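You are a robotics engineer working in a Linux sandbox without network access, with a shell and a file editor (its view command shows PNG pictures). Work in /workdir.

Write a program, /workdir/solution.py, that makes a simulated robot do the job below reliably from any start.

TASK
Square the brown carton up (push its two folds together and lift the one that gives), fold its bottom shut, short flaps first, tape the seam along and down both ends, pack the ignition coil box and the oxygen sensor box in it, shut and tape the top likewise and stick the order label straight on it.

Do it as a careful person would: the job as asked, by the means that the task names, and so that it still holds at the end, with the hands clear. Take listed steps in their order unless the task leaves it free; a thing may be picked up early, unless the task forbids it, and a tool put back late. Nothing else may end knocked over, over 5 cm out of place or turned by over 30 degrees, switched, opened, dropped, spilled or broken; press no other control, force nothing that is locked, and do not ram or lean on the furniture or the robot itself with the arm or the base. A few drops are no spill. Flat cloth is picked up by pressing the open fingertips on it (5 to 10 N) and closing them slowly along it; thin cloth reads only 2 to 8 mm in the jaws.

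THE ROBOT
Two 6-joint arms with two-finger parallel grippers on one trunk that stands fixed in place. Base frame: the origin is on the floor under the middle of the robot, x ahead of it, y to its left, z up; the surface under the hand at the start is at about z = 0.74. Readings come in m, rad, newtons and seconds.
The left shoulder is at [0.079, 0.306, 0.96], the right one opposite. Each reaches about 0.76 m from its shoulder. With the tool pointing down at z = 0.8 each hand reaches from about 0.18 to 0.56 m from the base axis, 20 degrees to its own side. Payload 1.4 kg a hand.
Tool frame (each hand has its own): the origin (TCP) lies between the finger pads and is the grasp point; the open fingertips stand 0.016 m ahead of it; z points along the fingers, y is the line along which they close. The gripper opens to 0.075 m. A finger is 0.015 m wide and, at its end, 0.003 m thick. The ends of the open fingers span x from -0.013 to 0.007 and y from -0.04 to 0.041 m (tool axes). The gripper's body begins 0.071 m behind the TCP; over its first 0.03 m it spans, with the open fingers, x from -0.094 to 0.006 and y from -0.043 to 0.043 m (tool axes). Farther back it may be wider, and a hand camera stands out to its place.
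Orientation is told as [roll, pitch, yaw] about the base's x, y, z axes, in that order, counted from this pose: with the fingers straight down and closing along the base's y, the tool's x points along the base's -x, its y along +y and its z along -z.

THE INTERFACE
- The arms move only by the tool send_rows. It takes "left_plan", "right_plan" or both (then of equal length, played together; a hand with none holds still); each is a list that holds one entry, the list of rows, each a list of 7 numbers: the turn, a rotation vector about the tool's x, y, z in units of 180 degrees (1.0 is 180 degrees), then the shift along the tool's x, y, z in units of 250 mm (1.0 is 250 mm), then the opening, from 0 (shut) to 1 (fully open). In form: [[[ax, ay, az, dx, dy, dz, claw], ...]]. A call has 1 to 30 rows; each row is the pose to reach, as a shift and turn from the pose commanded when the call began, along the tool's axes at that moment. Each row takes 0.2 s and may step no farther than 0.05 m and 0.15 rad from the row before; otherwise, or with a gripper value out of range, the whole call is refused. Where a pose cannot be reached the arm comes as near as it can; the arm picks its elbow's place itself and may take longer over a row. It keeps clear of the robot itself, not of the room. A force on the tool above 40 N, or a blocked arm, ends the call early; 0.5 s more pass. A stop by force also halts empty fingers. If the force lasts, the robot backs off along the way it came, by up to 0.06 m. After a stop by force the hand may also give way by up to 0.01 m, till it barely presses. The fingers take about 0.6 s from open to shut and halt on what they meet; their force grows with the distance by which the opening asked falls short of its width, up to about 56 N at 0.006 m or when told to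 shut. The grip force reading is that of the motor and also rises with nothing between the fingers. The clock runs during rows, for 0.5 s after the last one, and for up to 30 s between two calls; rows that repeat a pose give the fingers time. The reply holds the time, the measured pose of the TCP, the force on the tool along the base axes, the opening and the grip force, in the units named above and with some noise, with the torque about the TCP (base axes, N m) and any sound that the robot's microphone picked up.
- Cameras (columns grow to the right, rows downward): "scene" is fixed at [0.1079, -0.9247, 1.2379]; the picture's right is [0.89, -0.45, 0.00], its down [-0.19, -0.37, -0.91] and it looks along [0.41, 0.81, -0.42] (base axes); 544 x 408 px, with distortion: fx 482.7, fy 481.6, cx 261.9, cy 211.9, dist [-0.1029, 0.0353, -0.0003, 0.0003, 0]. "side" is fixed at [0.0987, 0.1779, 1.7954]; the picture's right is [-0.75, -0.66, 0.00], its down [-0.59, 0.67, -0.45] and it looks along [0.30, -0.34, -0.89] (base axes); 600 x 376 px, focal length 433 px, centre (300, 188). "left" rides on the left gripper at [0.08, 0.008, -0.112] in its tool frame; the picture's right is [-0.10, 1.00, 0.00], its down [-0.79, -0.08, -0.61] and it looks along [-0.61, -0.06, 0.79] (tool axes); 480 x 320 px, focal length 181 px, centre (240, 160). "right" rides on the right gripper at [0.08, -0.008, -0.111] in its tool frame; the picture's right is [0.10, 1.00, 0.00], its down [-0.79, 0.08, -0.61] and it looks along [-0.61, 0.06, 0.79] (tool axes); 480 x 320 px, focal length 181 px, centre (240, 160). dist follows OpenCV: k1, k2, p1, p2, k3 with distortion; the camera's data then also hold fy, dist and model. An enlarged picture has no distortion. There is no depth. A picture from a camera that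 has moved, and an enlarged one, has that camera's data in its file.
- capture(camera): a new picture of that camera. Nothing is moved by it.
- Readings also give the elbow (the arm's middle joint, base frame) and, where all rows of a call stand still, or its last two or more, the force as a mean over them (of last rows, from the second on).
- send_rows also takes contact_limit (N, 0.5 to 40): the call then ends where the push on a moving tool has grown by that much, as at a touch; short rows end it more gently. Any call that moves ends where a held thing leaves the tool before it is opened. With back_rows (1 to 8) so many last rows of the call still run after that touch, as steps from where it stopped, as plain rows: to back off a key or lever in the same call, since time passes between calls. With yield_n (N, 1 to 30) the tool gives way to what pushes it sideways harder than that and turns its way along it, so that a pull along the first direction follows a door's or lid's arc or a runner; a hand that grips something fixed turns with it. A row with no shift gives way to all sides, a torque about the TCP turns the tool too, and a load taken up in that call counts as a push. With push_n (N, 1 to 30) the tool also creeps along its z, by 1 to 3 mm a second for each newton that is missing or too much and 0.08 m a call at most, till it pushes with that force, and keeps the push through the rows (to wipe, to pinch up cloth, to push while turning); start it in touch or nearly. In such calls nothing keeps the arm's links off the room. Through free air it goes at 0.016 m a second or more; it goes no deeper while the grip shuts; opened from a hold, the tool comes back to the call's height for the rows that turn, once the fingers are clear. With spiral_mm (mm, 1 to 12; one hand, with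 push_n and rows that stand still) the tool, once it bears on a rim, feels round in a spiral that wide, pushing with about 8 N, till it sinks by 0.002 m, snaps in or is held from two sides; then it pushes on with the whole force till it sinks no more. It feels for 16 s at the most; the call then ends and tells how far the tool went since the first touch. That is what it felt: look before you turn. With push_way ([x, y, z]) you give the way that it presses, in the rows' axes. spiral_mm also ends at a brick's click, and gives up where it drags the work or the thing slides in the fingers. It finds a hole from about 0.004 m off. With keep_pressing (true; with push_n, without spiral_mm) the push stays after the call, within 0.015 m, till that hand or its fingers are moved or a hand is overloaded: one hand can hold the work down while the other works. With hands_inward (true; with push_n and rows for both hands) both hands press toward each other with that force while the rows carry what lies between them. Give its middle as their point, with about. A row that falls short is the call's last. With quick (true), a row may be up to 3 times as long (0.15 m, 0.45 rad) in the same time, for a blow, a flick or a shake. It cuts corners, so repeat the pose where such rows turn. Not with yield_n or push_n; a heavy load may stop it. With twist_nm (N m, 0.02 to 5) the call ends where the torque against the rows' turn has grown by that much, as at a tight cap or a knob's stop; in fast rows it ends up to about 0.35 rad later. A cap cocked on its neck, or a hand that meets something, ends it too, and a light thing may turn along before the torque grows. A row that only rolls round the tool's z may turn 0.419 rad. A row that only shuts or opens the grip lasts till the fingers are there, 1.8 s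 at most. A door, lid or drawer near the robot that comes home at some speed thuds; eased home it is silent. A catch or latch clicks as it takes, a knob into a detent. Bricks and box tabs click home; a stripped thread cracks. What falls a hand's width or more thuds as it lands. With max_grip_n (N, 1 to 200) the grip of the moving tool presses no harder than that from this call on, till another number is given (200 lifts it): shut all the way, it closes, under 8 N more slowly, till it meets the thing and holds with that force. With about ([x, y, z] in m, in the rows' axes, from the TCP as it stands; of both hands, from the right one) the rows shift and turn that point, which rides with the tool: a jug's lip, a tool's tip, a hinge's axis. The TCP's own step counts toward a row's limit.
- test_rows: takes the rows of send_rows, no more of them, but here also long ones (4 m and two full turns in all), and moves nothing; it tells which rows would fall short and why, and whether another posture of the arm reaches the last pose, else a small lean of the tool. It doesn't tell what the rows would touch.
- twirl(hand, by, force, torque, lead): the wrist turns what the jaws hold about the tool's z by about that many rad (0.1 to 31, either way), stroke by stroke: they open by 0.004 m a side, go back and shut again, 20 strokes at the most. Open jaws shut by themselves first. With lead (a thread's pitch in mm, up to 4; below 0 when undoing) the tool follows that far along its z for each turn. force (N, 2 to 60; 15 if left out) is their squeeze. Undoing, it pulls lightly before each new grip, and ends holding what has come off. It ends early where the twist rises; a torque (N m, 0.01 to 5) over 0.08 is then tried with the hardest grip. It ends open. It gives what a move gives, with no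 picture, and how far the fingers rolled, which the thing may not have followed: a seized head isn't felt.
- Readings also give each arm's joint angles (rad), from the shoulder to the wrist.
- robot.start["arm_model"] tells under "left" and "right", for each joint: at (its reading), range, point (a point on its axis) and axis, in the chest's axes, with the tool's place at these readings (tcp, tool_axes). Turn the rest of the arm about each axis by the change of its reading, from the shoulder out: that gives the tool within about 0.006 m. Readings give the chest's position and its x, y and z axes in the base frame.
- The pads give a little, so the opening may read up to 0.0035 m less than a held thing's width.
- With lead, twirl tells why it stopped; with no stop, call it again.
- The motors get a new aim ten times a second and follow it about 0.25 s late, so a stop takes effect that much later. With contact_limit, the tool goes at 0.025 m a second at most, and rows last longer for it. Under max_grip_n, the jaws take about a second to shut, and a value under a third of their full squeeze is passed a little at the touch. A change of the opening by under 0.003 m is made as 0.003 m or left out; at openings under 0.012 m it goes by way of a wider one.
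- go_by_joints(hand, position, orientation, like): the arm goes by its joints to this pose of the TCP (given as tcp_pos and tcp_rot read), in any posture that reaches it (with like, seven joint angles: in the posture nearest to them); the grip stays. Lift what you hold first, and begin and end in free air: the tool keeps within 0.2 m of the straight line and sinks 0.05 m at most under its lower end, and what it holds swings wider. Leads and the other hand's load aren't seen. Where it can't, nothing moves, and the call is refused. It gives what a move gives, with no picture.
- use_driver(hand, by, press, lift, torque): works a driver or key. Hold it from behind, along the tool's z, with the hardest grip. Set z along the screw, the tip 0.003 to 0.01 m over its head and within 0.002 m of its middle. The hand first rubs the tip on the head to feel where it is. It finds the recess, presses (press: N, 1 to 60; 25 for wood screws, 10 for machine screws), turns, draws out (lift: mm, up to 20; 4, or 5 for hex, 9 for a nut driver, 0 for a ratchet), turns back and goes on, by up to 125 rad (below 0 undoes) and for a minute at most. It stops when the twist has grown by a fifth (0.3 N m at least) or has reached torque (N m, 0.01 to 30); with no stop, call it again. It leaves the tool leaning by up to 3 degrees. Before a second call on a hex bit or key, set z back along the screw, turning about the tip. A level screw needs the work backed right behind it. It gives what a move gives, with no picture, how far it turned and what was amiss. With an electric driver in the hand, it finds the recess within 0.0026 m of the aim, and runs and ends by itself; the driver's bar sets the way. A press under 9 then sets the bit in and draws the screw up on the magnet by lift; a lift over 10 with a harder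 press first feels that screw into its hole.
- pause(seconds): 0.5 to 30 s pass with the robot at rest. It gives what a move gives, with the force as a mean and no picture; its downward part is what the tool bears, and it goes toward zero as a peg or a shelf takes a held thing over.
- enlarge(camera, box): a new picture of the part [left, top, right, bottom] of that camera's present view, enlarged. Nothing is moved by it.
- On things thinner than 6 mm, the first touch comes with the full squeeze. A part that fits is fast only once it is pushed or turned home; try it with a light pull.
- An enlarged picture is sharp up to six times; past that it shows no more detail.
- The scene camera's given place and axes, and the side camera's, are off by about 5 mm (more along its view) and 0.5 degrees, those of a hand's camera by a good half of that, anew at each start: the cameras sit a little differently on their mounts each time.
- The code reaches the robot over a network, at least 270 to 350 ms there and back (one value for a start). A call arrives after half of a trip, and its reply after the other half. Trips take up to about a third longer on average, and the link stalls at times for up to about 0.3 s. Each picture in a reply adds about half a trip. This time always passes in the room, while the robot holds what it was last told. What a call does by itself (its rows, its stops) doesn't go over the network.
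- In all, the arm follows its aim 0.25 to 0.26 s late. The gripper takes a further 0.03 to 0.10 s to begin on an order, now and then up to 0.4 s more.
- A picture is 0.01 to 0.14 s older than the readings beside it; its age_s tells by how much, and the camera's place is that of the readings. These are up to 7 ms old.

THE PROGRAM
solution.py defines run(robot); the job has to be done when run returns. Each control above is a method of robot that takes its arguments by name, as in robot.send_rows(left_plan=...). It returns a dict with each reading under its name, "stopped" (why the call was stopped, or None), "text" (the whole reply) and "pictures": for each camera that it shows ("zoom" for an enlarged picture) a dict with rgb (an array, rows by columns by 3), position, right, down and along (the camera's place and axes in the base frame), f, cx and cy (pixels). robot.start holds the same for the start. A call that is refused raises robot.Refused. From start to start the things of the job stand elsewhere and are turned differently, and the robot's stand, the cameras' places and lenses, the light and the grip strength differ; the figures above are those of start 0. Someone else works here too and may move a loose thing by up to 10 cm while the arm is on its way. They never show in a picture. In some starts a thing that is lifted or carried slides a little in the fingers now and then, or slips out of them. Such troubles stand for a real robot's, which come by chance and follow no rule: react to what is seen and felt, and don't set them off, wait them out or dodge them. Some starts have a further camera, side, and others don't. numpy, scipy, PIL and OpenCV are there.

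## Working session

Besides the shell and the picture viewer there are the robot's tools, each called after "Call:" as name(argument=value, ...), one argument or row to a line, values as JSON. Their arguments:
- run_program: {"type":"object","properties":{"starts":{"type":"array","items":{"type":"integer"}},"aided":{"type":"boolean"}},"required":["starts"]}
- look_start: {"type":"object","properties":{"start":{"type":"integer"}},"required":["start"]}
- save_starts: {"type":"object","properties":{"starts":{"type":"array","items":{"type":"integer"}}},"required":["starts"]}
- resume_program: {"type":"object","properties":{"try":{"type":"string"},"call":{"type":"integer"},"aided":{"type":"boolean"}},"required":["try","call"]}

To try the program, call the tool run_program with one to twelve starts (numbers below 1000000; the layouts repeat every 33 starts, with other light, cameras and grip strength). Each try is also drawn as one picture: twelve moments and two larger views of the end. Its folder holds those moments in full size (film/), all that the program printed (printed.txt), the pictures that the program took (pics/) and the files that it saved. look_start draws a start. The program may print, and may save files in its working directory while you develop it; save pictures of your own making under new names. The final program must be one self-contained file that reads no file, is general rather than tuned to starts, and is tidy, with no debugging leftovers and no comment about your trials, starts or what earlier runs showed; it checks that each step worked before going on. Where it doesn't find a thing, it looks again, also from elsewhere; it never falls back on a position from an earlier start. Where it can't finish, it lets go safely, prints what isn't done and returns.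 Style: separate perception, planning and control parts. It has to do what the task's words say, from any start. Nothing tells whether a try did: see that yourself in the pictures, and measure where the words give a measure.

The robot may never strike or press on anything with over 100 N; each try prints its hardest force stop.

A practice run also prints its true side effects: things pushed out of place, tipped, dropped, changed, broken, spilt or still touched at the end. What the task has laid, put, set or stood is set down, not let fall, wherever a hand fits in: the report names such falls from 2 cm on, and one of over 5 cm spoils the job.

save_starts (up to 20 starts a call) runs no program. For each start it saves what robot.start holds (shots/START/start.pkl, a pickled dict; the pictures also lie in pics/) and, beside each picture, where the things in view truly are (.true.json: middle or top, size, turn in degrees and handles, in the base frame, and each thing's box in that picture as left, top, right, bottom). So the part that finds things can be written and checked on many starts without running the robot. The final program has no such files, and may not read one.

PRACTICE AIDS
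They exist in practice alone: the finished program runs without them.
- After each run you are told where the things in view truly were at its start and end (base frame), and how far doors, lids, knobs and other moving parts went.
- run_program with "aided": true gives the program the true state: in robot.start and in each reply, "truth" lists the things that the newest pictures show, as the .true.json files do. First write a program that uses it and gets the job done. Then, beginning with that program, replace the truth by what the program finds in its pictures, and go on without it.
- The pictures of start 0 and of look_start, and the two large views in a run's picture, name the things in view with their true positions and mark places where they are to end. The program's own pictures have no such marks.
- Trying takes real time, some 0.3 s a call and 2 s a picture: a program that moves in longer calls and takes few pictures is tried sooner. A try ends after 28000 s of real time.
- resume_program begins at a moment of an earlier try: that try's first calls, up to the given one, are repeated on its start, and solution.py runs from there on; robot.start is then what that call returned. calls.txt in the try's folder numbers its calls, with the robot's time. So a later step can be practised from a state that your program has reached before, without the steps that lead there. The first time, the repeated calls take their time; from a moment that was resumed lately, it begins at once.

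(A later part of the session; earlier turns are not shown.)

```bash
cd /workdir && cat src/d_plan.py src/d_strokes.py src/e_control.py
```

```text
def hand_balls(width):
    """Balls (x, y, z, radius) in the tool frame that cover the gripper and its camera."""
    finger = [(0.002, 0.001, 0.011, 0.006), (-0.006, 0.003, -0.004, 0.011), (-0.01, 0.007, -0.025, 0.016),
              (-0.03, 0.006, -0.025, 0.012), (-0.01, 0.012, -0.052, 0.02), (-0.048, 0.01, -0.048, 0.015),
              (-0.083, 0.01, -0.06, 0.015)]
    balls = [(x, s * (y + width / 2), z, r) for x, y, z, r in finger for s in (1, -1)]
    balls += [(x, y, -0.076, 0.016) for x in (-0.008, -0.044, -0.08) for y in (-0.03, 0, 0.03)]
    balls += [(-0.044, 0, -0.11, 0.033), (-0.044, 0, -0.166, 0.04), (0.01, 0, -0.123, 0.012), (0.045, 0, -0.123, 0.012),
              (0.085, 0, -0.123, 0.024)]
    return np.array(balls)


def arm_balls(kin, Q, balls):
    """Centres (postures x balls x 3) and radii of the balls that cover an arm and what it carries."""
    (shoulder, elbow, wrist, centre), R, tcp = kin.chain(Q)
    across = np.cross(Z, (shoulder - kin.base) / kin.offset)
    motor = np.cross(across, (wrist - centre) / kin.link)
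    links = [elbow + (wrist - elbow) * s for s in (0, 0.25, 0.5, 0.75, 1)] + [(shoulder + elbow) / 2, centre + motor * 0.064]
    centres = np.concatenate([np.stack(links, 1), np.einsum('nij,mj->nmi', R, balls[:, :3]) + tcp[:, None]], 1)
    return centres, np.r_[0.055, 0.04, 0.04, 0.04, 0.045, 0.045, 0.035, balls[:, 3]]


def clearance(kin, Q, balls, blocks, other=None):
    """For each posture, the least gap to the table, the trunk, the upper arm, the blocks and the other arm's balls."""
    P, r = arm_balls(kin, np.atleast_2d(Q), balls)
    gaps = [P[..., 2] - TABLE] + [b.distance(P) for b in TRUNK + list(blocks)]
    for s in (0.25, 0.5, 0.75, 1):
        upper = P[:, :1] * (1 - s) + kin.base * s
        gaps.append(np.linalg.norm(P - upper, axis=2) - 0.045 + (np.arange(len(r)) < 6))
    if other is not None:
        gaps.append((cdist(P.reshape(-1, 3), other[0][0]) - other[1]).min(1).reshape(P.shape[:2]))
    return (np.min(gaps, 0) - r).min(1)


def route(kin, q0, q1, room, margin=0.035):
    """A short, smooth way between two postures that keeps the margin where it can; room(Q) gives the gaps."""
    s = np.linspace(0, 1, 25)[:, None]
    line = q0 + (q1 - q0) * s
    ends = room(line[[0, -1]])
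    want = np.minimum(margin, np.minimum(ends[0] + 0.15 * s, ends[1] + 0.15 * (1 - s)))[:, 0]
    if np.all(room(line) >= want - 0.003):
        return line
    low, high = np.minimum(kin.range[:, 0] + 0.06, line.min(0)), np.maximum(kin.range[:, 1] - 0.06, line.max(0))
    low[2] = min(0.75, line[:, 2].min())
    bumps = np.sin(math.pi * s * (1, 2, 3)) / (1, 2, 3)
    rng, best = np.random.default_rng(0), np.zeros((3, 6))
    for spread in (0.4, 0.3, 0.2, 0.15, 0.1, 0.07, 0.05):
        bends = best + rng.normal(size=(70, 3, 6)) * spread * rng.uniform(0, 1.5, (70, 1, 1))
        bends[0] = best
        Q = np.clip(line + bumps @ bends, low, high)
        short = np.maximum(0, want - room(Q.reshape(-1, 6)).reshape(len(Q), -1))
        cost = np.linalg.norm(np.diff(Q, axis=1), axis=2).sum(1) + 20 * short.sum(1) + 150 * short.max(1)
        best, way = bends[cost.argmin()], Q[cost.argmin()]
    return way


def paced(kin, way):
    """Postures along a way, a row apart, that slow down at both ends."""
    poses = [kin.fk(q) for q in way]
    rows = np.cumsum([0] + [max(np.divide(gap(A, B), (0.042, 0.125))) + 1e-6 for A, B in zip(poses, poses[1:])])
    steps = np.r_[0.5, np.ones(math.ceil(rows[-1] - 1)), 0.5]
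    return np.column_stack([np.interp(np.cumsum(steps) / steps.sum() * rows[-1], rows, c) for c in way.T])


def moved_balls(T, balls):
    return np.c_[apply(T, balls[:, :3]), balls[:, 3]]


TIP, OPEN, NONE = vec(0.002, 0, 0.016), 0.075, np.zeros(3)


class Setback(Exception):
    """A step did not go as planned."""


class Aim:
    """A true pose of the tool, what it exerts there, its opening, and the share of its load that it bears."""

    def __init__(self, T, force=NONE, at=TIP, torque=NONE, width=None, bears=1.0):
        self.T, self.width, self.bears = T, width, bears
        self.wrench = np.r_[force, np.cross(T[:3, :3] @ at, force) + torque]

    def but(self, **changes):
        aim = Aim(self.T)
        vars(aim).update(vars(self), **changes)
        return aim

    def towards(self, goal, s):
        goal = goal.but(width=self.width) if goal.width is None else goal
        mixed = {name: getattr(self, name) * (1 - s) + getattr(goal, name) * s for name in ('wrench', 'width', 'bears')}
        return self.but(T=blend(self.T, goal.T, s), **mixed)


def touch(F, axes, point, force=NONE, at=TIP, torque=NONE, **more):
    """The aim that puts a point of the tool at a place; the axes, the place and the forces are in the frame F."""
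    return Aim(F @ pose(axes, point - axes @ at), F[:3, :3] @ force, at, F[:3, :3] @ torque, **more)


def reachable(hand, strokes, want=0.06):
    """The first of these strokes that the hand can make with room to spare, else the one that comes nearest."""
    tried = []
    for stroke in strokes:
        tried.append((hand.margin(stroke), -len(tried), stroke))
        if tried[-1][0] > want:
            break
    return max(tried)[2]


def eased(hand, aim, at=TIP):
    """The aim, leaned away from the shoulder as far as is needed to reach it."""
    side = np.cross(aim.T[:3, 3] - hand.kin.base, Z)
    turns = (rot(side, rad(a)) @ aim.T[:3, :3] for a in range(0, 60, 2))
    return reachable(hand, ([aim.but(T=pose(R, apply(aim.T, at) - R @ at))] for R in turns))[0]


def above(hand, T, height, **more):
    return eased(hand, Aim(shifted(T, Z * height), **more))


def viewpoint(hand, eye, target):
    """The aim with which the hand's camera looks at the target past the fingertips, from as near the eye as it can."""
    def view(place):
        axes = tool_axes(target - place, hand.kin.base - target - Z) @ rot(Y, rad(15))
        return [touch(np.eye(4), axes, place, at=vec(0.08, 0, -0.112), width=OPEN)]
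    shifts = sorted(itertools.product((0, -0.04, 0.04, -0.08, 0.08), repeat=3), key=np.linalg.norm)
    return reachable(hand, (view(eye + shift) for shift in shifts), 0.1)[0]


def grasp_at(point, lean, turned=False):
    """The tool's pose in a thing's frame: jaws across it, and fingers that lean toward the camera's side."""
    return pose(rot(Z, math.pi * turned) @ rot(Y, -rad(lean)) @ tool_axes(-Z, X), point)


def can_grasp(hand, T, blocks):
    q, margin = hand.kin.ik(T)
    return (margin > 0.05 and clearance(hand.kin, q, hand_balls(OPEN), blocks)[0] > 0.006
            and hand.margin([Aim(T, 3 * Z), Aim(shifted(T, 0.015 * Z), 3 * Z)]) > 0.03)


def free_places(thing, places, blocks, edge):
    """Those of the places (x, y, yaw) where the thing lies well on the table and clear of the blocks."""
    for place in places:
        T = flat_pose(*place)
        P = apply(T, thing.balls[:, :3])
        if (apply(inv(edge), apply(T, thing.parts[0].corners))[:, 0].min() > 0.025
                and all((block.distance(P) - thing.balls[:, 3]).min() > 0.02 for block in blocks)):
            yield T


def plan_carry(thing, hands, places, blocks):
    """A hand, a grasp and one of the places, such that the hand can take the thing there."""
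    places = list(itertools.islice(places, 150))
    for lean, back, hand, turned in itertools.product((-10, 10, -25, -40, -52), (0, 0.035), hands, (True, False)):
        grasp = grasp_at(thing.handle + X * back * (-1 if turned else 1), lean, turned)
        if (lean < -45 or not back) and can_grasp(hand, thing.frame @ grasp, blocks):
            for place in places:
                if can_grasp(hand, place @ grasp, blocks):
                    return hand, grasp, place
    raise Setback('no hand can move the ' + thing.name)


def tan(degrees):
    return math.tan(rad(degrees))


def dragging(hand, frames, spot):
    """A fingertip presses on a spot of the flat carton and leads it through the frames."""
    def at(F, height, force=NONE):
        point = apply(F, (*spot, 2 * BOARD + height))
        out = unit((point - hand.kin.base) * (1, 1, 0))
        return eased(hand, touch(np.eye(4), tool_axes(out * 0.15 - Z, -out), point, force, width=0))
    pulls = [unit(apply(B, (*spot, 0)) - apply(A, (*spot, 0)) + 0.002 * Z) * (3, 3, 0) for A, B in zip(frames, frames[1:])]
    return ([at(frames[0], 0.04), at(frames[0], 0.004), at(frames[0], 0, -7 * Z)]
            + [at(F, 0, pull - 7 * Z) for F, pull in zip(frames[1:], pulls)] + [at(frames[-1], 0), at(frames[-1], 0.05)])


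class Squaring:
    """The left fingertip stops the left fold, while the right fold is pushed against it and lifted in the right jaws' notch."""
    END, LEFT_TIP, RIGHT_TIP = (LENGTH + WIDTH) / 2, TIP - 0.003 * Y, TIP + 0.007 * Y

    def __init__(self, frame):
        self.left_frame = self.right_frame = frame

    @staticmethod
    def axes(lean, forward):
        return rot(Y, -rad(forward)) @ rot(X, rad(lean)) @ DOWN

    def left(self, push, lean=30, out=0.0, up=0.0):
        return touch(self.left_frame, self.axes(-lean, 5), vec(0, self.END + out, 0.003 + up),
                     vec(0, -push, 0 if up else -3), self.LEFT_TIP, width=0)

    def right(self, angle, push, lift, lean=45, out=0.0, up=0.0):
        turn = rot(X, -rad(angle))
        return touch(self.right_frame, self.axes(lean, 3 + angle / 10), vec(0, WIDTH - self.END, 0.004 + up) - turn @ Y * (WIDTH + out),
                     turn @ (0, push, lift), self.RIGHT_TIP, width=0.008)

    def feel(self, left, right):
        """Takes the places of the folds from fingertips that touch them and the table."""
        self.left_frame = shifted(self.left_frame, left.point(self.LEFT_TIP) - apply(self.left(0).T, self.LEFT_TIP))
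        self.right_frame = shifted(self.right_frame, right.point(self.RIGHT_TIP) - apply(self.right(2, 0, 0).T, self.RIGHT_TIP))

    def opening(self):
        start = ((2, 22, -2), (8, 22, 0.8), (14, 16, 1), (22, 11, 1.2), (33, 9, 1.4), (45, 8, 1.6))
        arc = ((60, 4, 45), (75, 2.5, 45), (90, 1, 45), (103, 0.5, 40))
        return ([self.left(push * math.cos(rad(a)), 30 - a / 6) for a, push, _ in start] + [self.left(push, 24) for _, push, _ in arc],
                [self.right(*row) for row in start] + [self.right(a, 7, 1.7, lean) for a, _, lean in arc])

    def overbending(self):
        """Past square, so that the tube springs back to square."""
        return ([self.right(*row) for row in ((115, 5, 1.8, 33), (127, 3.5, 2, 26), (140, 2, 2, 20), (152, 1, 2, 15))]
                + [self.right(a, 0, 0, 15, out) for a, out in ((135, 0.005), (120, 0.01), (105, 0.02), (95, 0.04))])


def by_upper_flap(F, crease, pitch, back=0.05, **more):
    """The jaws hold the flap that points at the robot, with its crease at that place of the frame F."""
    return touch(F, tool_axes(rot(Y, rad(pitch)) @ X, -Y), vec(*crease), at=Z * back, **more)


def vaulting(start, crease, end):
    """The tube is lifted till it hangs by its flap, and tipped onto its other end."""
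    lift = [by_upper_flap(start, (crease[0] + x, crease[1] + y, z), pitch)
            for x, y, z, pitch in ((0, 0.008, 0.19, 38), (0.01, 0.016, 0.228, 60), (0.02, 0.016, 0.25, 78))]
    return lift + [by_upper_flap(end, rot(Y, -rad(tilt)) @ (WIDTH, y, HEIGHT + FLAP) + (-WIDTH / 2, 0, up), 78)
                   for tilt, y, up in ((18, 0, 0.025), (16, 0.003, 0), (8, 0.008, 0), (0, 0.012, 0))]


def ramping(hand, crease, depth, swivel):
    """The slanted back of the shut fingers folds a short flap in, and their tip bends it on into the tube."""
    def at(point, lean, force=NONE, up_finger=0.0):
        contact = vec(-0.003 - up_finger, 0, 0.016 - up_finger)
        axes = tool_axes(-Z - X * tan(lean), rot(Z, rad(swivel)) @ -X)
        return eased(hand, touch(crease, axes, vec(*point), vec(*force), contact, width=0), contact)
    folding = [at((0.003, 0, height), 30, up_finger=0.014) for height in (0.125, 0.087)]
    folding += [at(rot(Y, rad(a)) @ (-0.002, 0, FLAP), lean, (down * tan(45 - lean), 0, -down), 0.014)
                for a, lean, down in ((0, 30, 7), (20, 30, 8), (40, 30, 8), (55, 33, 7), (70, 36, 6), (85, 38, 6))]
    folding += [at((x, 0, z), lean, (-out, 0, -down)) for x, z, lean, down, out in
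                ((0.057, 0.002, 20, 6, 0), (0.057, 0, 0, 6, 0), (0.054, -0.015, 0, 5, 0), (0.052, 0.005 - depth, 0, 4, 1))]
    return folding, [at((0.054, 0, -0.02), 0, -2 * Z), at((0.057, 0, 0), 0), at((0.057, 0, 0.035), 0), at((0.057, 0, 0.1), 15)]


def by_flap_end(crease, left, angle, pitch, inset=0.03, torque=0.0, **more):
    """The jaws hold a long flap from its end; left is the sign of that end in the crease's frame."""
    up, end = rot(Y, rad(angle)) @ Z, Y * left
    point, force = up * 0.068 + end * (LENGTH / 2 - inset), -Z * (torque / 0.15 + 1.5 * bool(torque))
    return touch(crease, tool_axes(-end - up * tan(pitch), -up), point - up * tan(pitch) * 0.02, force,
                 torque=Y * torque + np.cross(end * 0.05 - point, force), **more)


def straddling(top, height, press=0.0, width=OPEN, across=0.0, along=0.06):
    """One fingertip on each long flap."""
    return touch(top, tool_axes(-Z - Y * tan(33), Y), vec(across, along, height), -Z * press, width=width)


def steadying(top, height, press=0.0, push=0.0):
    """The shut fingers hold the carton down beside the gun's track."""
    return touch(top, tool_axes((-tan(38), -tan(40), -1), Y), vec(0.056, 0, height), vec(0, push, -press), width=0)


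def rolling(top, along, height, lean):
    """The gun's pose with its roller at a place in the plane of the seam."""
    axes = rot(X, -rad(lean)) @ tool_axes(-X, -Z)
    return top @ pose(axes, (0, along, height) - axes @ Gun.ROLLER)


def turning(hand, top, left, out=0.0, up=0.0, push=0.0):
    """A fingertip near a corner of an end wall; left is the sign of that end."""
    axes = tool_axes(-Z - Y * 0.55, -X) if left > 0 else tool_axes(-Z + Y * 0.1, Y)
    return eased(hand, touch(top, axes, vec(0.055 * left, (0.112 + out) * left, up - 0.02), -Y * push * left, width=0))


def pinching(F, left, x, z, out=0.0, push=0.0):
    """A fingertip that points at an end wall, as a pivot for the carton."""
    axes = tool_axes((0.15, -0.8, -0.56) if left > 0 else (0.3, 0.8, -0.52), -X)
    return touch(F, axes, vec(x, (0.109 + out) * left, z), vec(0, -left, 0.06) * push, width=0)


def packing(hand, item, grasp, frame, side, turn):
    """The hand goes down the middle of the carton and swings the item toward one long wall."""
    def at(height, tilt, across, **more):
        axes = rot(Y, -rad(tilt) * side) @ rot(Z, turn * math.pi / 2) @ grasp[:3, :3]
        point = vec(across * side, 0.017 * turn, 2 * BOARD + item.handle[2] + item.width / 2 * math.sin(rad(tilt)) + height)
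        return eased(hand, touch(frame, axes, point, at=NONE, **more), NONE)
    return [at(0.205, 0, 0.005), at(0.16, 0, 0.008), at(0.11, 4, 0.018), at(0.06, 12, 0.032), at(0.006, 12, 0.032), at(-0.002, 12, 0.032, bears=0)]


def by_label_end(F, swivel, pitch, camera, back=0.0, up=0.0, **more):
    """The jaws, one above the other, at the near end of a label that lies along the x of F."""
    way = rot(Z, rad(swivel)) @ X
    return touch(F, tool_axes(way - Z * tan(pitch), np.cross(Z, way) * camera), vec(-0.04, 0, up) - way * back, **more)


class Hand:
    """One arm: its readings, its last order, and the order that an aim calls for."""
    STIFFNESS = vec(80, 80, 80, 10, 10, 10)
    FRICTION = np.radians((0.16, 0.48, 0.4, 0.34, 0.32, 0.2))

    def __init__(self, side, start, calibration):
        self.side, self.calibration = side, calibration
        self.kin = Kinematics(start['arm_model'][side], vec(*start['chest position']))
        self.load = self.grasp = None
        self.trim, self.lag = np.zeros(6), np.zeros(6)
        self.read(start)
        self.ordered = self.wanted = self.q
        self.aim = Aim(self.pose, width=self.width)

    def read(self, reply):
        self.q = self.kin.ik(pose(from_rpy(reply[self.side + '_tcp_rot']), reply[self.side + '_tcp_pos']))[0]
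        self.width = reply[self.side + '_gripper_width']

    @property
    def torque(self):
        """What bends the joints: the arm's weight, and whatever holds the motors back from their order."""
        return self.kin.weight(self.q) - self.STIFFNESS * (self.ordered - self.trim - self.lag - self.q)

    @property
    def pose(self):
        true = self.q + self.calibration.joint_errors(self.side, self.torque)
        return shifted(self.kin.fk(true), self.calibration.base_error(self.side))

    def point(self, at=TIP):
        return apply(self.pose, at)

    def balls(self):
        balls = hand_balls(max(self.width, self.aim.width))
        return np.vstack([balls, moved_balls(inv(self.grasp), self.load.balls)]) if self.load else balls

    def posture(self, aim):
        """The readings that go with an aim, the order that brings them about, and its distance from the limits."""
        q, margin = self.kin.ik(shifted(aim.T, -self.calibration.base_error(self.side)))
        wrench = aim.wrench
        if self.load:
            wrench = wrench + Aim(aim.T, Z * self.load.weight * aim.bears, apply(inv(self.grasp), self.load.middle)).wrench
        effort = wrench @ self.kin.jacobian(q)
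        reading = q - self.calibration.joint_errors(self.side, self.kin.weight(q) - effort)
        order = reading + effort / self.STIFFNESS + self.trim
        return reading, order, min(self.kin.margin(order), margin + 0.1)

    def margin(self, aims):
        return min(self.posture(aim)[2] for aim in aims)


class Rig:
    """Turns aims into rows."""

    def __init__(self, robot, calibration):
        self.robot = robot
        self.hands = self.left, self.right = [Hand(side, robot.start, calibration) for side in ('left', 'right')]

    def read(self, reply):
        for hand in self.hands:
            hand.read(reply)
        return reply

    def pause(self, seconds):
        self.read(self.robot.pause(seconds=seconds))

    def relax(self, hand):
        """Orders the arm to where it is, so that its order is known."""
        T = hand.kin.fk(hand.q)
        hand.ordered = hand.wanted = hand.q
        hand.lag = np.zeros(6)
        hand.aim = Aim(hand.pose, width=hand.aim.width, bears=0)
        with contextlib.suppress(self.robot.Refused):
            self.read(self.robot.go_by_joints(hand=hand.side, position=T[:3, 3].tolist(), orientation=to_rpy(T[:3, :3]).tolist(),
                                              like=np.insert(hand.q, 2, 0).tolist()))

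    def send(self, orders, **options):
        """orders: for each hand, up to 30 rows of six joint angles and the opening."""
        plans = {}
        for hand, rows in orders.items():
            steps = [inv(hand.kin.fk(hand.ordered)) @ hand.kin.fk(row[:6]) for row in rows]
            plans[hand.side + '_plan'] = [[np.r_[rotvec(D[:3, :3]) / math.pi, D[:3, 3] / 0.25, np.clip(row[6] / OPEN, 0, 1)].tolist()
                                           for D, row in zip(steps, rows)]]
        reply = self.read(self.robot.send_rows(**plans, **options))
        for hand, rows in orders.items():
            hand.ordered, hand.aim.width = rows[-1, :6], rows[-1, 6]
        if reply['stopped'] or 'approached as far as' in reply['text']:
            for hand in orders:
                self.relax(hand)
            raise Setback(reply['stopped'] or 'an arm fell short of its aim')

    def play(self, plans, **options):
        """plans: for each hand, equally many aims; rows are put in between where the steps are too long."""
        orders, sizes = {}, []
        for hand, aims in plans.items():
            rows = [np.r_[hand.ordered, hand.aim.width]]
            for aim in aims:
                wanted, order, margin = hand.posture(aim)
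                if margin < -0.2:
                    raise Setback('a pose is out of the %s hand\'s reach' % hand.side)
                hand.lag, hand.wanted = np.clip(hand.lag + 2 * (wanted - hand.wanted), -hand.FRICTION, hand.FRICTION), wanted
                rows.append(np.r_[np.clip(order + hand.lag, *(hand.kin.range + (0.01, -0.01)).T), aim.width])
            poses = [hand.kin.fk(row[:6]) for row in rows]
            sizes.append([max(np.divide(gap(A, B), (0.047, 0.14))) for A, B in zip(poses, poses[1:])])
            orders[hand] = np.array(rows)
        ticks = np.r_[0, np.cumsum(np.floor(np.max(sizes, 0)) + 1)]
        for part in np.array_split(np.arange(ticks[-1]) + 1, math.ceil(ticks[-1] / 30)):
            self.send({hand: np.column_stack([np.interp(part, ticks, c) for c in rows.T]) for hand, rows in orders.items()}, **options)
        for hand, aims in plans.items():
            hand.aim = aims[-1]

    def move(self, goals, step=0.008, rest=0, **options):
        """goals: for each hand, equally many aims that the hands pass together, at about step metres a row."""
        plans = {hand: [hand.aim] for hand in goals}
        for aims in zip(*goals.values()):
            count = 1
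            for hand, aim in zip(goals, aims):
                last = plans[hand][-1]
                shift, turn = gap(*(hand.kin.fk(hand.posture(a)[1]) for a in (last, aim)))
                count = max(count, round(shift / step), round(turn / (0.05 + 2.5 * step)))
            for hand, aim in zip(goals, aims):
                plans[hand] += [plans[hand][-1].towards(aim, (k + 1) / count) for k in range(count)]
        self.play({hand: plan[1:] + plan[-1:] * rest for hand, plan in plans.items()}, **options)

    def grip(self, hand, width, squeeze=200):
        aim = hand.aim.towards(hand.aim, 1)
        aim.width = width
        self.play({hand: [aim] * (4 if squeeze == 200 else 8)}, max_grip_n=squeeze)

    def travel(self, hand, goal, blocks):
        """Goes round the blocks and the other arm to a goal in free air, and notes there how the arm sags."""
        if goal.width is not None and not hand.load:
            hand.aim.width = goal.width
        other = self.left if hand is self.right else self.right
        kin, balls, still = hand.kin, hand.balls(), arm_balls(other.kin, other.kin.ik(other.pose)[0][None], other.balls())
        way = route(kin, kin.ik(hand.aim.T)[0], kin.ik(goal.T)[0], lambda Q: clearance(kin, Q, balls, blocks, still))
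        aims = [Aim(kin.fk(q), width=hand.aim.width) for q in paced(kin, way)]
        self.play({hand: aims + [aims[-1].towards(goal, 1)] * 2})
        hand.trim = np.clip(hand.trim + hand.wanted - hand.q, -0.05, 0.05)
```

```bash
cd /workdir && cat src/f_job.py; cat exp/dev.py; cat tools/build.sh
```

```text
class Job:
    """The steps of the job; each looks first, acts, and checks what came of it."""

    def __init__(self, robot):
        calibration = Calibration()
        self.rig = Rig(robot, calibration)
        self.eyes = Eyes(robot, self.rig.hands, calibration)
        self.left, self.right = self.rig.hands
        self.carton, self.gun, self.feeder, self.leaflet = Carton(), Gun(), Feeder(), Leaflet()
        self.items = [Item('ignition coil box', (0.15, 0.052, 0.045), 'blue', 2.5), Item('oxygen sensor box', (0.11, 0.045, 0.04), 'green', 1.2)]
        self.on_table = []
        self.edge = self.spot = self.gun_home = None

    def steps(self):
        def closing(end):
            return [('fold the right %s flap' % end, self.fold_short, RIGHT), ('fold the left %s flap' % end, self.fold_short, LEFT),
                    ('fold the front %s flap' % end, self.fold_long, FRONT), ('fold the back %s flap' % end, self.fold_long, BACK),
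                    ('tape the ' + end, self.tape)]
        return [('find the things', self.survey), ('lay the gun ready', self.park_gun), ('make room', self.make_room),
                ('draw the carton near', self.slide_carton), ('square the carton up', self.square_up), ('stand it on end', self.stand_up),
                *closing('bottom'), ('turn the carton', self.turn_carton), ('turn it over', self.flip),
                ('pack the first box', self.pack), ('pack the second box', self.pack),
                *closing('top'), ('stick the label on', self.stick_label), ('put the gun back', self.return_gun)]

    def blocks(self, *without):
        return [thing.block() for thing in self.on_table if thing not in (*without, self.left.load, self.right.load)]

    def go(self, hand, *aims, step=0.008, **options):
        self.rig.move({hand: aims}, step, **options)

    def travel(self, hand, aim):
        self.rig.travel(hand, aim, self.blocks())

    def watch(self, hand):
        """Takes the hand out of the way, to where its camera sees the carton."""
        eye = vec(0.3, 0.2, 1.16) if hand is self.left else vec(0.25, -0.48, 1.16)
        aim = viewpoint(hand, eye, vec(*self.spot, TABLE + 0.1))
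        if max(gap(aim.T, hand.aim.T)) > 0.05:
            self.travel(hand, aim)

    def see(self, thing, *spread):
        pictures = self.eyes.pictures(thing)
        if not (self.eyes.match([thing], [thing.spread(*spread)], pictures) or self.eyes.find(thing, pictures)):
            raise Setback('the %s is not to be seen' % thing.name)

    def survey(self):
        things = [self.carton, *self.items, self.feeder, self.gun, self.leaflet]
        pictures = []
        for hand in self.rig.hands:
            self.rig.relax(hand)
        for views in (((0.2, 0.22), (0.5, 0.1), (0.2, -0.42), (0.5, -0.42)), ((0.25, 0.05), (0.55, -0.1), (0.25, -0.5), (0.6, -0.3))):
            for hand, eye, target in zip(self.rig.hands, views[::2], views[1::2]):
                self.rig.travel(hand, viewpoint(hand, vec(*eye, 1.18), vec(*target, TABLE)), [Block(np.eye(4), (0, -1, 0), (1, 1, 0.85))])
            pictures += [self.eyes.picture(camera) for camera in self.eyes.first]
        self.on_table = [thing for thing in things if self.eyes.find(thing, pictures)]
        for thing in things:
            if thing not in self.on_table:
                raise Setback('the %s is not to be seen' % thing.name)
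        self.eyes.match(things, [thing.spread(0.005, 0.03) for thing in things], pictures)
        self.edge = table_edge(pictures, things)
        self.choose_spot()

    def choose_spot(self):
        depth = np.clip(0.1 - apply(inv(self.edge), (0, -0.15, TABLE))[0], 0.415, 0.445)
        self.spot = vec(depth, -0.14 - (depth - 0.415))

    def take(self, hand, thing, grasp):
        """Grips the thing where it is seen to lie from just above, and lifts it a little."""
        before = thing.frame
        self.travel(hand, above(hand, before @ grasp, 0.09, width=OPEN))
        self.see(thing, 0.008, 0.06)
        if max(np.divide(gap(before, thing.frame), (0.025, 0.25))) > 1:
            raise Setback('the %s has moved' % thing.name)
        T = thing.frame @ grasp
        self.go(hand, above(hand, T, 0.045), Aim(T, bears=0), step=0.015)
        self.rig.grip(hand, 0, thing.squeeze)
        if abs(hand.width - thing.width) > 0.006:
            raise Setback('the %s is not in the jaws' % thing.name)
        hand.load, hand.grasp = thing, grasp
        self.go(hand, above(hand, T, 0.008), above(hand, T, 0.03), step=0.012)

    def release(self, hand, width):
        self.rig.grip(hand, width)
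        hand.load = None

    def put(self, hand, place):
        T, thing = place @ hand.grasp, hand.load
        self.travel(hand, above(hand, T, 0.03))
        self.go(hand, above(hand, T, 0.004), above(hand, T, -0.002, bears=0))
        self.release(hand, OPEN)
        thing.put(place)
        self.go(hand, above(hand, T, 0.04), above(hand, T, 0.08), step=0.02)

    def carry(self, thing, hands, places):
        hand, grasp, place = plan_carry(thing, hands, places, self.blocks(thing))
        self.watch(self.left if hand is self.right else self.right)
        self.take(hand, thing, grasp)
        start = thing.frame
        self.put(hand, place)
        return start

    def gun_grasp(self):
        return grasp_at(Gun.handle, 15)

    def park_gun(self):
        """Lays the gun down turned, so that it can be gripped with the camera toward its nose."""
        places = [np.r_[(x, y) - (rot(Z, rad(yaw)) @ Gun.ROLL)[:2], rad(yaw)]
                  for x in np.arange(0.42, 0.53, 0.02) for y in np.arange(-0.69, -0.58, 0.02) for yaw in (25, 35, 45)]
        places.sort(key=lambda p: np.linalg.norm((p - self.gun.state) * (1, 1, 0.1)))
        places = (T for T in free_places(self.gun, places, self.blocks(self.gun), self.edge)
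                  if self.right.margin([Aim(shifted(T @ self.gun_grasp(), Z * 0.04), 5 * Z)]) > 0.15)
        self.gun_home = self.carry(self.gun, [self.right], places)

    def return_gun(self):
        self.carry(self.gun, [self.right], [self.gun_home])
        self.see(self.gun, 0.008, 0.06)
        if max(np.divide(gap(self.gun_home, self.gun.frame), (0.03, 0.3))) > 1:
            raise Setback('the gun is not where it lay')
        self.watch(self.right)

    def flat_spot(self):
        return flat_pose(min(self.spot[0], 0.43), -0.2, 0)

    def places_near(self, item, blocks):
        places = np.array(list(itertools.product(np.arange(0.26, 0.56, 0.02), np.arange(-0.44, 0.4, 0.02), np.radians(range(-180, 180, 15)))))
        change = np.c_[places[:, :2] - item.state[:2], 0.05 * wrap(places[:, 2] - item.state[2])]
        return free_places(item, places[np.argsort(np.linalg.norm(change, axis=1))], self.blocks(item) + blocks, self.edge)

    def make_room(self):
        """Moves the items out of the way of the carton and of the hand at its left fold."""
        zones = [Block(self.flat_spot(), (-0.15, -0.3, 0), (0.15, 0.2, 0.1)), Block(self.flat_spot(), (-0.1, 0, 0), (0.1, 0.27, 0.1))]
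        for item in sorted(self.items, key=lambda item: -item.state[1]):
            if min(zone.distance(apply(item.frame, item.balls[:, :3])).min() for zone in zones) < 0.03:
                self.carry(item, self.rig.hands, self.places_near(item, zones))

    def slide_carton(self):
        goal = self.flat_spot()
        for _ in range(4):
            if max(np.divide(gap(self.carton.frame, goal), (0.02, 0.1))) < 1:
                return
            frames = [blend(self.carton.frame, goal, s) for s in np.linspace(0, 1, 7)]
            strokes = {hand: reachable(hand, (dragging(hand, frames, (x, y)) for x in (0, -0.09, 0.09)), 0.03)
                       for hand, y in zip(self.rig.hands, (0.135, -0.115))}
            for hand, stroke in strokes.items():
                self.travel(hand, stroke[0])
            self.rig.move(strokes, 0.01)
            self.carton.put(goal)
            self.see(self.carton, 0.015, 0.1)
        raise Setback('the carton does not follow the fingers')

    def square_up(self):
        left, right, carton = self.left, self.right, self.carton
        stroke = Squaring(carton.frame)
        self.travel(left, eased(left, stroke.left(0, out=0.015, up=0.09)))
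        self.travel(right, stroke.right(2, 0, 0, out=0.015, up=0.09))
        self.see(carton, 0.006, 0.03)
        stroke = Squaring(carton.frame)
        self.rig.move({left: [stroke.left(0, out=0.015, up=0.012), stroke.left(0, out=0.015), stroke.left(2), stroke.left(7)],
                       right: [stroke.right(2, 0, 0, out=0.015, up=0.012), stroke.right(2, 0, -3, out=0.015), stroke.right(2, 2, -3),
                               stroke.right(2, 7, -3)]}, max_grip_n=15)
        stroke.feel(left, right)
        self.rig.move(dict(zip(self.rig.hands, stroke.opening())))
        self.go(left, stroke.left(0, 24, 0.04, 0.03), stroke.left(0, 24, 0.14, 0.13), step=0.025)
        self.go(right, *stroke.overbending())
        carton.state[3] = rad(82)
        self.watch(left)
        self.watch(right)
        self.see(carton, 0.012, 0.08, 0.2)
        if carton.opening < 65:
            raise Setback('the carton has not opened')

    def stand_up(self):
        right, carton = self.right, self.carton
        start, end = carton.frame, flat_pose(*self.spot, rad(20))
        crease = apply(inv(start), carton.crease(BACK)[:3, 3])
        self.travel(right, by_upper_flap(start, crease + (-0.02, 0, 0.09), 45, 0.09, width=OPEN))
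        self.go(right, *[by_upper_flap(start, crease + (x, 0, z), 25) for x, z in ((-0.055, 0.012), (-0.045, -0.013), (0, -0.018))], step=0.02)
        self.go(right, by_upper_flap(start, crease, 15, width=0.019), step=0.004, max_grip_n=200)
        self.grip_board(right)
        self.go(right, *[eased(right, aim, 0.05 * Z) for aim in vaulting(start, crease, end)], step=0.01)
        self.rig.grip(right, 0.035)
        self.go(right, above(right, right.aim.T, 0.06), step=0.015)
        carton.stance = carton.BOTTOM_UP
        carton.put(end)
        self.see(carton, 0.015, 0.12, 0.2, (0.03, 0.03, 0.1, 0.03))

    def grip_board(self, hand):
        self.rig.grip(hand, 0)
        if not 0.001 < hand.width < 0.007:
            raise Setback('the flap is not in the jaws')

    def fold_short(self, side):
        right, carton = self.right, self.carton
        depth = 0.04 if carton.stance == carton.BOTTOM_UP else 0.037
        self.watch(self.left)
        self.travel(right, ramping(right, carton.crease(side), depth, -10 * (side == LEFT))[0][0])
        self.see(carton, 0.006, 0.04, 0.03, [0.04] * 4)
        crease = carton.crease(side)
        folding, leaving = ramping(right, crease, depth, -10 * (side == LEFT))
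        self.go(right, *folding)
        for _ in range(3):
            short = right.point()[2] - crease[2, 3] + depth
            if abs(short) > 0.002:
                self.go(right, right.aim.but(T=shifted(right.aim.T, -Z * np.clip(short, -0.008, 0.008))), step=0.004)
        self.rig.pause(30)
        self.go(right, *leaving, step=0.012)
        carton.state[3], carton.state[4 + side] = rad(88), rad(80)
        self.see(carton, 0.01, 0.08, 0.08, 0.03 + 0.2 * np.eye(4)[side])
        if carton.flaps[side] < 72:
            raise Setback('the flap has sprung back')

    def fold_long(self, side):
        left, carton = self.left, self.carton
        end = 1 if side == FRONT else -1
        places = [flat_pose(*self.spot, rad(20))] * 2
        if side == BACK:
            places[1] = flat_pose(self.spot[0], -0.105, rad(52))
        self.watch(self.right)

        def strokes(pitch):
            now = carton.crease(side)
            near, turned = (place @ inv(carton.frame) @ now for place in places)
            rolls = ((10, 0.3), (20, 0.6), (30, 0.8), (45, 0.55), (60, 0.55), (70, 0.55), (77, 0.55))
            return ([by_flap_end(now, end, 0, pitch, -0.04, width=OPEN), by_flap_end(now, end, 0, pitch), by_flap_end(near, end, 0, pitch)]
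                    + [by_flap_end(near, end, angle, pitch, torque=torque) for angle, torque in rolls]
                    + [by_flap_end(near, end, 45, pitch), by_flap_end(blend(near, turned, 0.5), end, 45, pitch), by_flap_end(turned, end, 45, pitch),
                       by_flap_end(turned, end, 45, pitch, -0.04)])
        self.travel(left, reachable(left, map(strokes, range(5, 36, 3)))[0])
        self.see(carton, 0.006, 0.04, 0.03, [0.04] * 4)
        stroke = reachable(left, map(strokes, range(5, 36, 3)))
        self.go(left, *stroke[:2], step=0.015)
        self.grip_board(left)
        self.go(left, *stroke[2:-4])
        self.rig.pause(10)
        self.go(left, *stroke[-4:-1])
        self.rig.grip(left, 0.022)
        self.go(left, stroke[-1], step=0.015)
        carton.put(places[1])
        carton.state[4 + side] = rad(44)
        carton.state[[3, 4 + RIGHT, 4 + LEFT]] = rad(89)
        self.see(carton, 0.01, 0.08, 0.03, 0.04 + 0.2 * np.eye(4)[side])
        if carton.flaps[side] < 33:
            raise Setback('the flap has sprung back')

    def tape(self):
        left, right, carton = self.left, self.right, self.carton
        self.travel(left, eased(left, straddling(carton.top, 0.1)))
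        self.take(right, self.gun, self.gun_grasp())
        rest = self.gun.frame

        def gun(along, height, lean, push=0.0, press=0.0):
            return Aim(rolling(top, along, height, lean) @ right.grasp, top[:3, :3] @ (0, push, -press), apply(inv(right.grasp), Gun.ROLLER))
        top = carton.top
        self.travel(right, gun(-0.16, -0.02, -3))
        self.see(carton, 0.006, 0.04, 0.01, [0.05] * 4)
        top = carton.top
        self.go(left, *[straddling(top, *row) for row in ((0.06, 0), (0.045, 0), (0.038, 3, 0.065), (0.03, 7, 0.05), (0.022, 11, 0.04),
                                                         (0.012, 15, 0.033), (0.004, 19, 0.03))])
        carton.state[3:] = math.pi / 2
        self.go(right, gun(-0.14, -0.06, -3), gun(-0.121, -0.06, -3), gun(-0.121, -0.06, -3, 6), gun(-0.121, -0.012, -3, 6), gun(-0.125, -0.012, -3),
                gun(-0.125, 0.018, 0), gun(-0.1, 0.02, 3), gun(-0.1, 0.014, 3, 0, 5), gun(-0.01, 0.014, 5, 0, 5))
        self.go(left, straddling(top, 0.008, 0, 0.03), straddling(top, 0.04, 0, 0.03), straddling(top, 0.04, 0, 0, 0.09, 0.04),
                steadying(top, 0.03), steadying(top, 0.002, 3), steadying(top, 0.002, 18), step=0.015)
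        self.go(right, gun(0.05, 0.014, 25, 0, 5), gun(0.103, 0.014, 48, 0, 5), gun(0.1, 0.02, 50), gun(0.13, 0.02, 54), gun(0.13, -0.014, 56))
        self.go(left, steadying(top, 0.002, 18, 2))
        self.go(right, gun(0.121, -0.014, 56, -6), *[gun(0.121, -0.06, lean, -6) for lean in (56, 46, 38, 30)])
        self.go(left, steadying(top, 0.002, 18))
        self.go(right, gun(0.15, -0.05, 35), gun(0.15, 0.06, 30), gun(0.05, 0.09, 15), step=0.012)
        self.go(left, steadying(top, 0.002), steadying(top, 0.05), eased(left, Aim(shifted(steadying(top, 0.06).T, top[:3, :3] @ (0.03, 0.12, 0)))), step=0.015)
        self.put(right, rest)

    def turn_carton(self):
        carton, sides = self.carton, dict(zip(self.rig.hands, (1, -1)))
        for hand, side in sides.items():
            self.travel(hand, turning(hand, carton.top, side, 0.03, 0.08))
        self.see(carton, 0.01, 0.06)
        tops = [carton.top @ pose(rot(Z, turn), 0) for turn in np.linspace(0, rad(14) - carton.state[2], 7)]
        self.rig.move({hand: [turning(hand, tops[0], side, 0.025), *[turning(hand, top, side, push=1) for top in tops],
                              turning(hand, tops[-1], side, 0.03), turning(hand, tops[-1], side, 0.06, 0.05)] for hand, side in sides.items()})
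        carton.put(tops[-1])

    def flip(self):
        carton, sides = self.carton, dict(zip(self.rig.hands, (1, -1)))

        def pinch(F, *rows, step=0.008):
            self.rig.move({hand: [eased(hand, pinching(F, side, *row)) for row in rows] for hand, side in sides.items()}, step)
        for hand, side in sides.items():
            self.travel(hand, eased(hand, pinching(carton.frame, side, -0.02, 0.15, 0.05)))
        self.see(carton, 0.012, 0.1)
        pinch(carton.frame, (-0.02, 0.09, 0.02), step=0.015)
        pinch(carton.frame, (-0.02, 0.09, 0, 2), (-0.02, 0.09, 0, 8), (0, 0.12, 0, 8), (0.02, 0.14, 0, 8), (0.02, 0.16, 0, 8))
        end = flat_pose(self.spot[0], -0.21, rad(12))
        pinch(end, (-0.05, 0.16, 0, 8), (-0.05, 0.132, 0, 8), (-0.02, 0.12, 0, 8), (0.005, 0.104, 0, 8), (0.02, 0.09, 0, 8), (0.02, 0.09), (0.02, 0.09, 0.025))
        pinch(end, (0, 0.2, 0.08), step=0.02)
        carton.stance, carton.state[4:] = carton.UPRIGHT, 0
        carton.put(end)
        self.see(carton, 0.015, 0.1, 0, [0.08] * 4)

    def pack(self):
        right, carton = self.right, self.carton
        item = min((i for i in self.items if i in self.on_table), key=lambda i: np.linalg.norm(i.frame[:3, 3] - right.kin.base))
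        side = 1 if item is self.items[0] else -1
        grasps = [grasp_at(item.handle, 12, turned) for turned in (False, True)]

        def ways(place, spare=0.0):
            return [g for g in grasps if right.kin.ik(shifted(place @ g, Z * 0.02))[1] > spare and can_grasp(right, place @ g, self.blocks(item))]
        if not ways(item.frame, 0.1):
            self.carry(item, self.rig.hands, (T for T in self.places_near(item, []) if ways(T, 0.2)))
        self.watch(self.left)
        self.take(right, item, max(ways(item.frame), key=lambda g: right.kin.ik(item.frame @ g)[1]))
        turns = sorted((1, -1), key=lambda turn: -turn * right.aim.T[:3, 0] @ carton.frame[:3, 1])
        self.travel(right, reachable(right, (packing(right, item, right.grasp, carton.frame, side, turn) for turn in turns), 0.03)[0])
        self.see(carton, 0.006, 0.04, 0, [0.04] * 4)
        stroke = reachable(right, (packing(right, item, right.grasp, carton.frame, side, turn) for turn in turns), 0.03)
        self.go(right, *stroke)
        self.release(right, item.width + 0.009)
        self.on_table.remove(item)
        self.go(right, *stroke[-2::-1], step=0.015)

    def stick_label(self):
        left, carton = self.left, self.carton
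        self.watch(self.right)

        def frames():
            return shifted(self.feeder.frame, Z * Feeder.HEIGHT), carton.top @ pose(rot(Z, -math.pi / 2), (-0.038, 0, BOARD / 2))

        def strokes():
            source, goal = frames()
            for pitch, swivel, camera in itertools.product((5, 10, 15, 20, 25), (0, 15, -15, 30, -30, 45, -45, 60, -60), (1, -1)):
                way = swivel, pitch, camera
                yield [by_label_end(source, *way, 0.04, 0.05, width=0.036), by_label_end(source, *way, 0.025, 0.004), by_label_end(source, *way),
                       by_label_end(source, *way, 0.005, 0.02), by_label_end(source, *way, 0.01, 0.1), by_label_end(source, *way, 0.01, 0.18),
                       by_label_end(goal, *way, 0, 0.14), by_label_end(goal, *way, 0, 0.07), by_label_end(goal, *way, 0, 0.02),
                       by_label_end(goal, *way, 0, 0.024, width=0.015), by_label_end(goal, *way, 0.03, 0.03), by_label_end(goal, *way, 0.05, 0.08)]
        self.travel(left, reachable(left, strokes())[0])
        self.see(self.feeder, 0.006, 0.04)
        stroke = reachable(left, strokes())
        self.go(left, *stroke[:3])
        self.rig.grip(left, 0)
        self.go(left, *stroke[3:6], step=0.012)
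        self.travel(left, stroke[6])
        self.go(left, *stroke[7:], step=0.006)
        self.travel(left, straddling(carton.top, 0.06, 0, 0.036, -0.038, 0))
        self.go(left, *[straddling(carton.top, *row, 0.036, -0.038, along) for along in (0, -0.035, 0.035) for row in ((0.015, 0), (0.002, 0), (0.002, 8), (0.002, 0), (0.015, 0))])
        self.watch(left)


import os, time, pickle, json, traceback, io, sys
np.set_printoptions(precision=3, suppress=True, linewidth=200)
TRUTH = {}; DEV = dict(t=0, calls=0, look=0, seen=set())
def log(*a):
    with open('log.txt', 'a') as f: print(*a, file=f)
def mm(v): return '[%s]' % ' '.join('%.0f' % (1000 * x) for x in v)
def dg(v): return '[%s]' % ' '.join('%.1f' % math.degrees(x) for x in v)
def note_truth(r):
    t = r.get('truth')
    if t is None: return
    DEV['seen'] = set()
    for x in (t['things'] if isinstance(t, dict) else t): TRUTH[x['name']] = dict(x, when=DEV['t']); DEV['seen'].add(x['name'])
class Proxy:
    def __init__(s, robot):
        s.robot, s.start, s.Refused = robot, robot.start, robot.Refused; note_truth(robot.start)
    def __getattr__(s, name):
        def call(**k):
            DEV['calls'] += 1
            try: r = getattr(s.robot, name)(**k)
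            except s.Refused as e: log('   REFUSED', name, str(e)[:300]); raise
            DEV['t'] = r.get('time_s', DEV['t']); note_truth(r)
            if 'left_ft_force' in r: DEV['reply'] = {k: v for k, v in r.items() if k != 'pictures'}
            extra = [l for l in r['text'].split('\n') if l and not l.startswith(('left_', 'right_', 'chest', 'time_s', 'left joints', 'right joints', 'truth'))]
            if extra and name not in ('capture', 'enlarge'): log('   TEXT', name, str(extra)[:330])
            return r
        return call
class _P(pickle.Pickler):
    def persistent_id(s, o):
        if isinstance(o, Proxy): return 'robot'
        if isinstance(o, type) and globals().get(o.__name__) is o and o.__module__ == Proxy.__module__: return o.__name__
    def reducer_override(s, o):
        if isinstance(o, Picture):
            d = {k: v for k, v in vars(o).items() if k not in ('rgb', 'light', 'warm', 'green', 'maps', 'free')}
            return _Pic, (d, cv2.imencode('.jpg', o.rgb, [cv2.IMWRITE_JPEG_QUALITY, 96, cv2.IMWRITE_JPEG_SAMPLING_FACTOR, cv2.IMWRITE_JPEG_SAMPLING_FACTOR_444])[1], cv2.imencode('.png', (np.clip(o.free, 0, 9) * 1000).astype(np.uint16))[1])
        return NotImplemented
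class _Pic:
    def __new__(cls, d, rgb, free):
        p = Picture(dict(rgb=cv2.imdecode(rgb, 1), right=X, down=Y, along=Z, position=Z, f=1, cx=0, cy=0), ''); vars(p).update(d)
        p.free = cv2.imdecode(free, -1).astype(np.float32) / 1000
        return p
def dump(o, f):
    with open(f, 'wb') as h: _P(h).dump(o)
def undump(f, robot=None):
    class U(pickle.Unpickler):
        def persistent_load(s, i): return robot if i == 'robot' else globals()[i]
    return U(open(f, 'rb')).load()
def overlay(p, things, scale=1.5):
    im = p.rgb[:, :, ::-1].copy(); im = cv2.resize(im, None, fx=scale, fy=scale, interpolation=cv2.INTER_CUBIC)
    e = Edges(p, [x for t in things for x in t.parts], [T for t in things for T in t.poses(t.state)])
    for u, o in zip(e.U, e.outline): cv2.circle(im, tuple(np.round(((u + .5) * scale - .5) * 16).astype(int)), 18, (0, 0, 255) if o else (255, 255, 0), -1, cv2.LINE_AA, 4)
    return im
def fresh(n): return TRUTH.get(n) if n in TRUTH and DEV['t'] - TRUTH[n]['when'] < 3 else None
def flaps_truth(end=''):
    s = ''
    for n in ['left wall'] + ['%s %s flap' % (a, e) for e in ('bottom', 'top') for a in ('front', 'right', 'back', 'left')]:
        t = fresh('brown carton ' + n)
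        if t and abs(t['now']) > 1.5 and (end in n or 'wall' in n): s += ' %s=%.0f' % (''.join(w[0] for w in n.split()[:2]), t['now'])
    return s
def versus(t):
    s = '%s %s %s' % (t.name.split()[-2 if 'box' in t.name else -1], mm(t.state[:2]), dg(t.state[2:]))
    if isinstance(t, Lifted):
        s = 'lifted %s %s' % (mm(t.state[:3]), dg(t.state[3:])); x = fresh('red tape gun' if 'gun' in t.name else t.name)
        if x: s += ' E%s tilt %s' % (mm(apply(t.poses(t.state)[0], (0, 0, x['size'][2] / 2)) - x['centre']), x['tilt'])
    elif isinstance(t, Carton):
        P = t.poses(t.state); E = [min((T[:3, 3] - x['centre'] for T in P[:4]), key=np.linalg.norm) for x in map(fresh, ('brown carton', 'brown carton back wall', 'brown carton left wall', 'brown carton right wall')) if x]
        x = fresh('brown carton')
        if E: s += ' E%s' % mm(np.mean(E, 0))
        if x: s += ' %.0f t%s' % (wrap(math.degrees(t.state[2]) - x['yaw'] - 90, 180), x['tilt'])
        s += flaps_truth('top' if t.stance == 2 else '')
    else:
        x = fresh({'tape gun': 'red tape gun'}.get(t.name, t.name))
        if x and t.name != 'leaflet': s += ' E%s %.0f t%s' % (mm(t.state[:2] - x['centre'][:2]), wrap(math.degrees(t.state[2]) - x['yaw'], 90), x['tilt'])
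    return s
def hooks():
    _match, _fit, _play, _travel = Eyes.match, fit, Rig.play, Rig.travel
    def fit2(things, spreads, pictures, doubt):
        r = _fit(things, spreads, pictures, doubt); DEV['fits'].append((r, list(pictures), r[0] @ np.linalg.solve(doubt, r[0])))
        if len(DEV['fits']) == 1:
            ims = [overlay(p, things) for p in pictures]; ims = [cv2.resize(im, (640, 427), interpolation=cv2.INTER_AREA) for im in ims]
            ims += [0 * ims[0]] * (-len(ims) % 3)
            cv2.imwrite('m%03d.jpg' % DEV['look'], np.vstack([np.hstack(ims[i:i + 3]) for i in range(0, len(ims), 3)]))
        return r
    globals()['fit'] = fit2
    def match(self, things, spreads, pictures, *a, **k):
        DEV['look'] += 1; DEV['fits'] = []; dump((things, spreads, pictures, self.calibration, dict(TRUTH)), 'm%03d.pkl' % DEV['look'])
        ok = _match(self, things, spreads, pictures, *a, **k)
        q = ' > '.join(' '.join('%s%d/%d' % (p.camera[:2], f, n) for p, f, n in zip(ps, *r[2].sum(1))) + ' x%.0f' % chi for r, ps, chi in DEV['fits'][:1] + DEV['fits'][1:][-1:])
        log('  m%d %s %s | %s' % (DEV['look'], 'ok' if ok else 'NO', ' ; '.join(versus(t) for t in things), q))
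        return ok
    Eyes.match = match
    def play(self, plans, **o):
        try: return _play(self, plans, **o)
        finally:
            f = [x for x in traceback.extract_stack() if x.name not in ('go', 'travel', 'play', 'move', 'grip')][-1]
            s = '    . %.0f c%d %s:%d' % (DEV['t'], DEV['calls'], f.name, f.lineno)
            for h in plans: s += ' |%s %s e%s F[%s] w%.1f' % (h.side[0], mm(h.point()), mm(h.point() - apply(h.aim.T, TIP)), ' '.join('%.0f' % v for v in DEV['reply'][h.side + '_ft_force']), h.width * 1000)
            x = fresh('brown carton')
            log(s + (' C%s %.0f t%s' % (mm(x['centre']), x['yaw'], x['tilt']) if x else '') + flaps_truth('top' if DEV['job'].carton.stance == 2 else ''))
    Rig.play = play
def zoom(job, cam, P, size, tag='z'):
    p = job.eyes.picture(cam, np.array(P) + np.array(list(itertools.product((-1, 1), repeat=3))) * size / 3); DEV['look'] += 1
    cv2.imwrite('v%03d_%s.png' % (DEV['look'], tag), p.rgb[:, :, ::-1]); dump(p, 'v%03d_%s.pkl' % (DEV['look'], tag)); return p
def run(robot):
    robot = Proxy(robot); hooks(); t0 = time.time(); first = 0
    if RESUME:
        first = RESUME[1]; job, dev = undump('/workdir/runs/%s/s%02d.pkl' % RESUME, robot); DEV.update(dev)
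    else: job = Job(robot)
    DEV['job'] = job
    for i, (name, f, *a) in list(enumerate(job.steps() + [('end', None)]))[first:]:
        dump((job, {k: DEV[k] for k in ('calls', 'look', 't')}), 's%02d.pkl' % i)
        log('STEP %d %s t=%.0f call=%d real=%.0f' % (i, name, DEV['t'], DEV['calls'], time.time() - t0))
        try:
            if i >= STOP or not f: extra(job); break
            job.attempt(name, f, *a) if RETRY else f(*a)
        except Exception as e:
            log('FAILED', repr(e), [(x.name, x.lineno) for x in traceback.extract_tb(e.__traceback__)][1:]); break
RESUME, STOP, RETRY = None, 99, False
def extra(job): pass
#!/bin/bash
# build.sh 'python config lines' [exp file]
cd /workdir; (cat src/*.py exp/dev.py; [ -n "$2" ] && cat exp/$2.py; echo "$1") > solution.py; python3 -m py_compile solution.py
```

```bash
cd /workdir && tools/build.sh "RESUME=('055_start13',4); STOP=8" && echo ok; nproc
```

```text
ok
2
```

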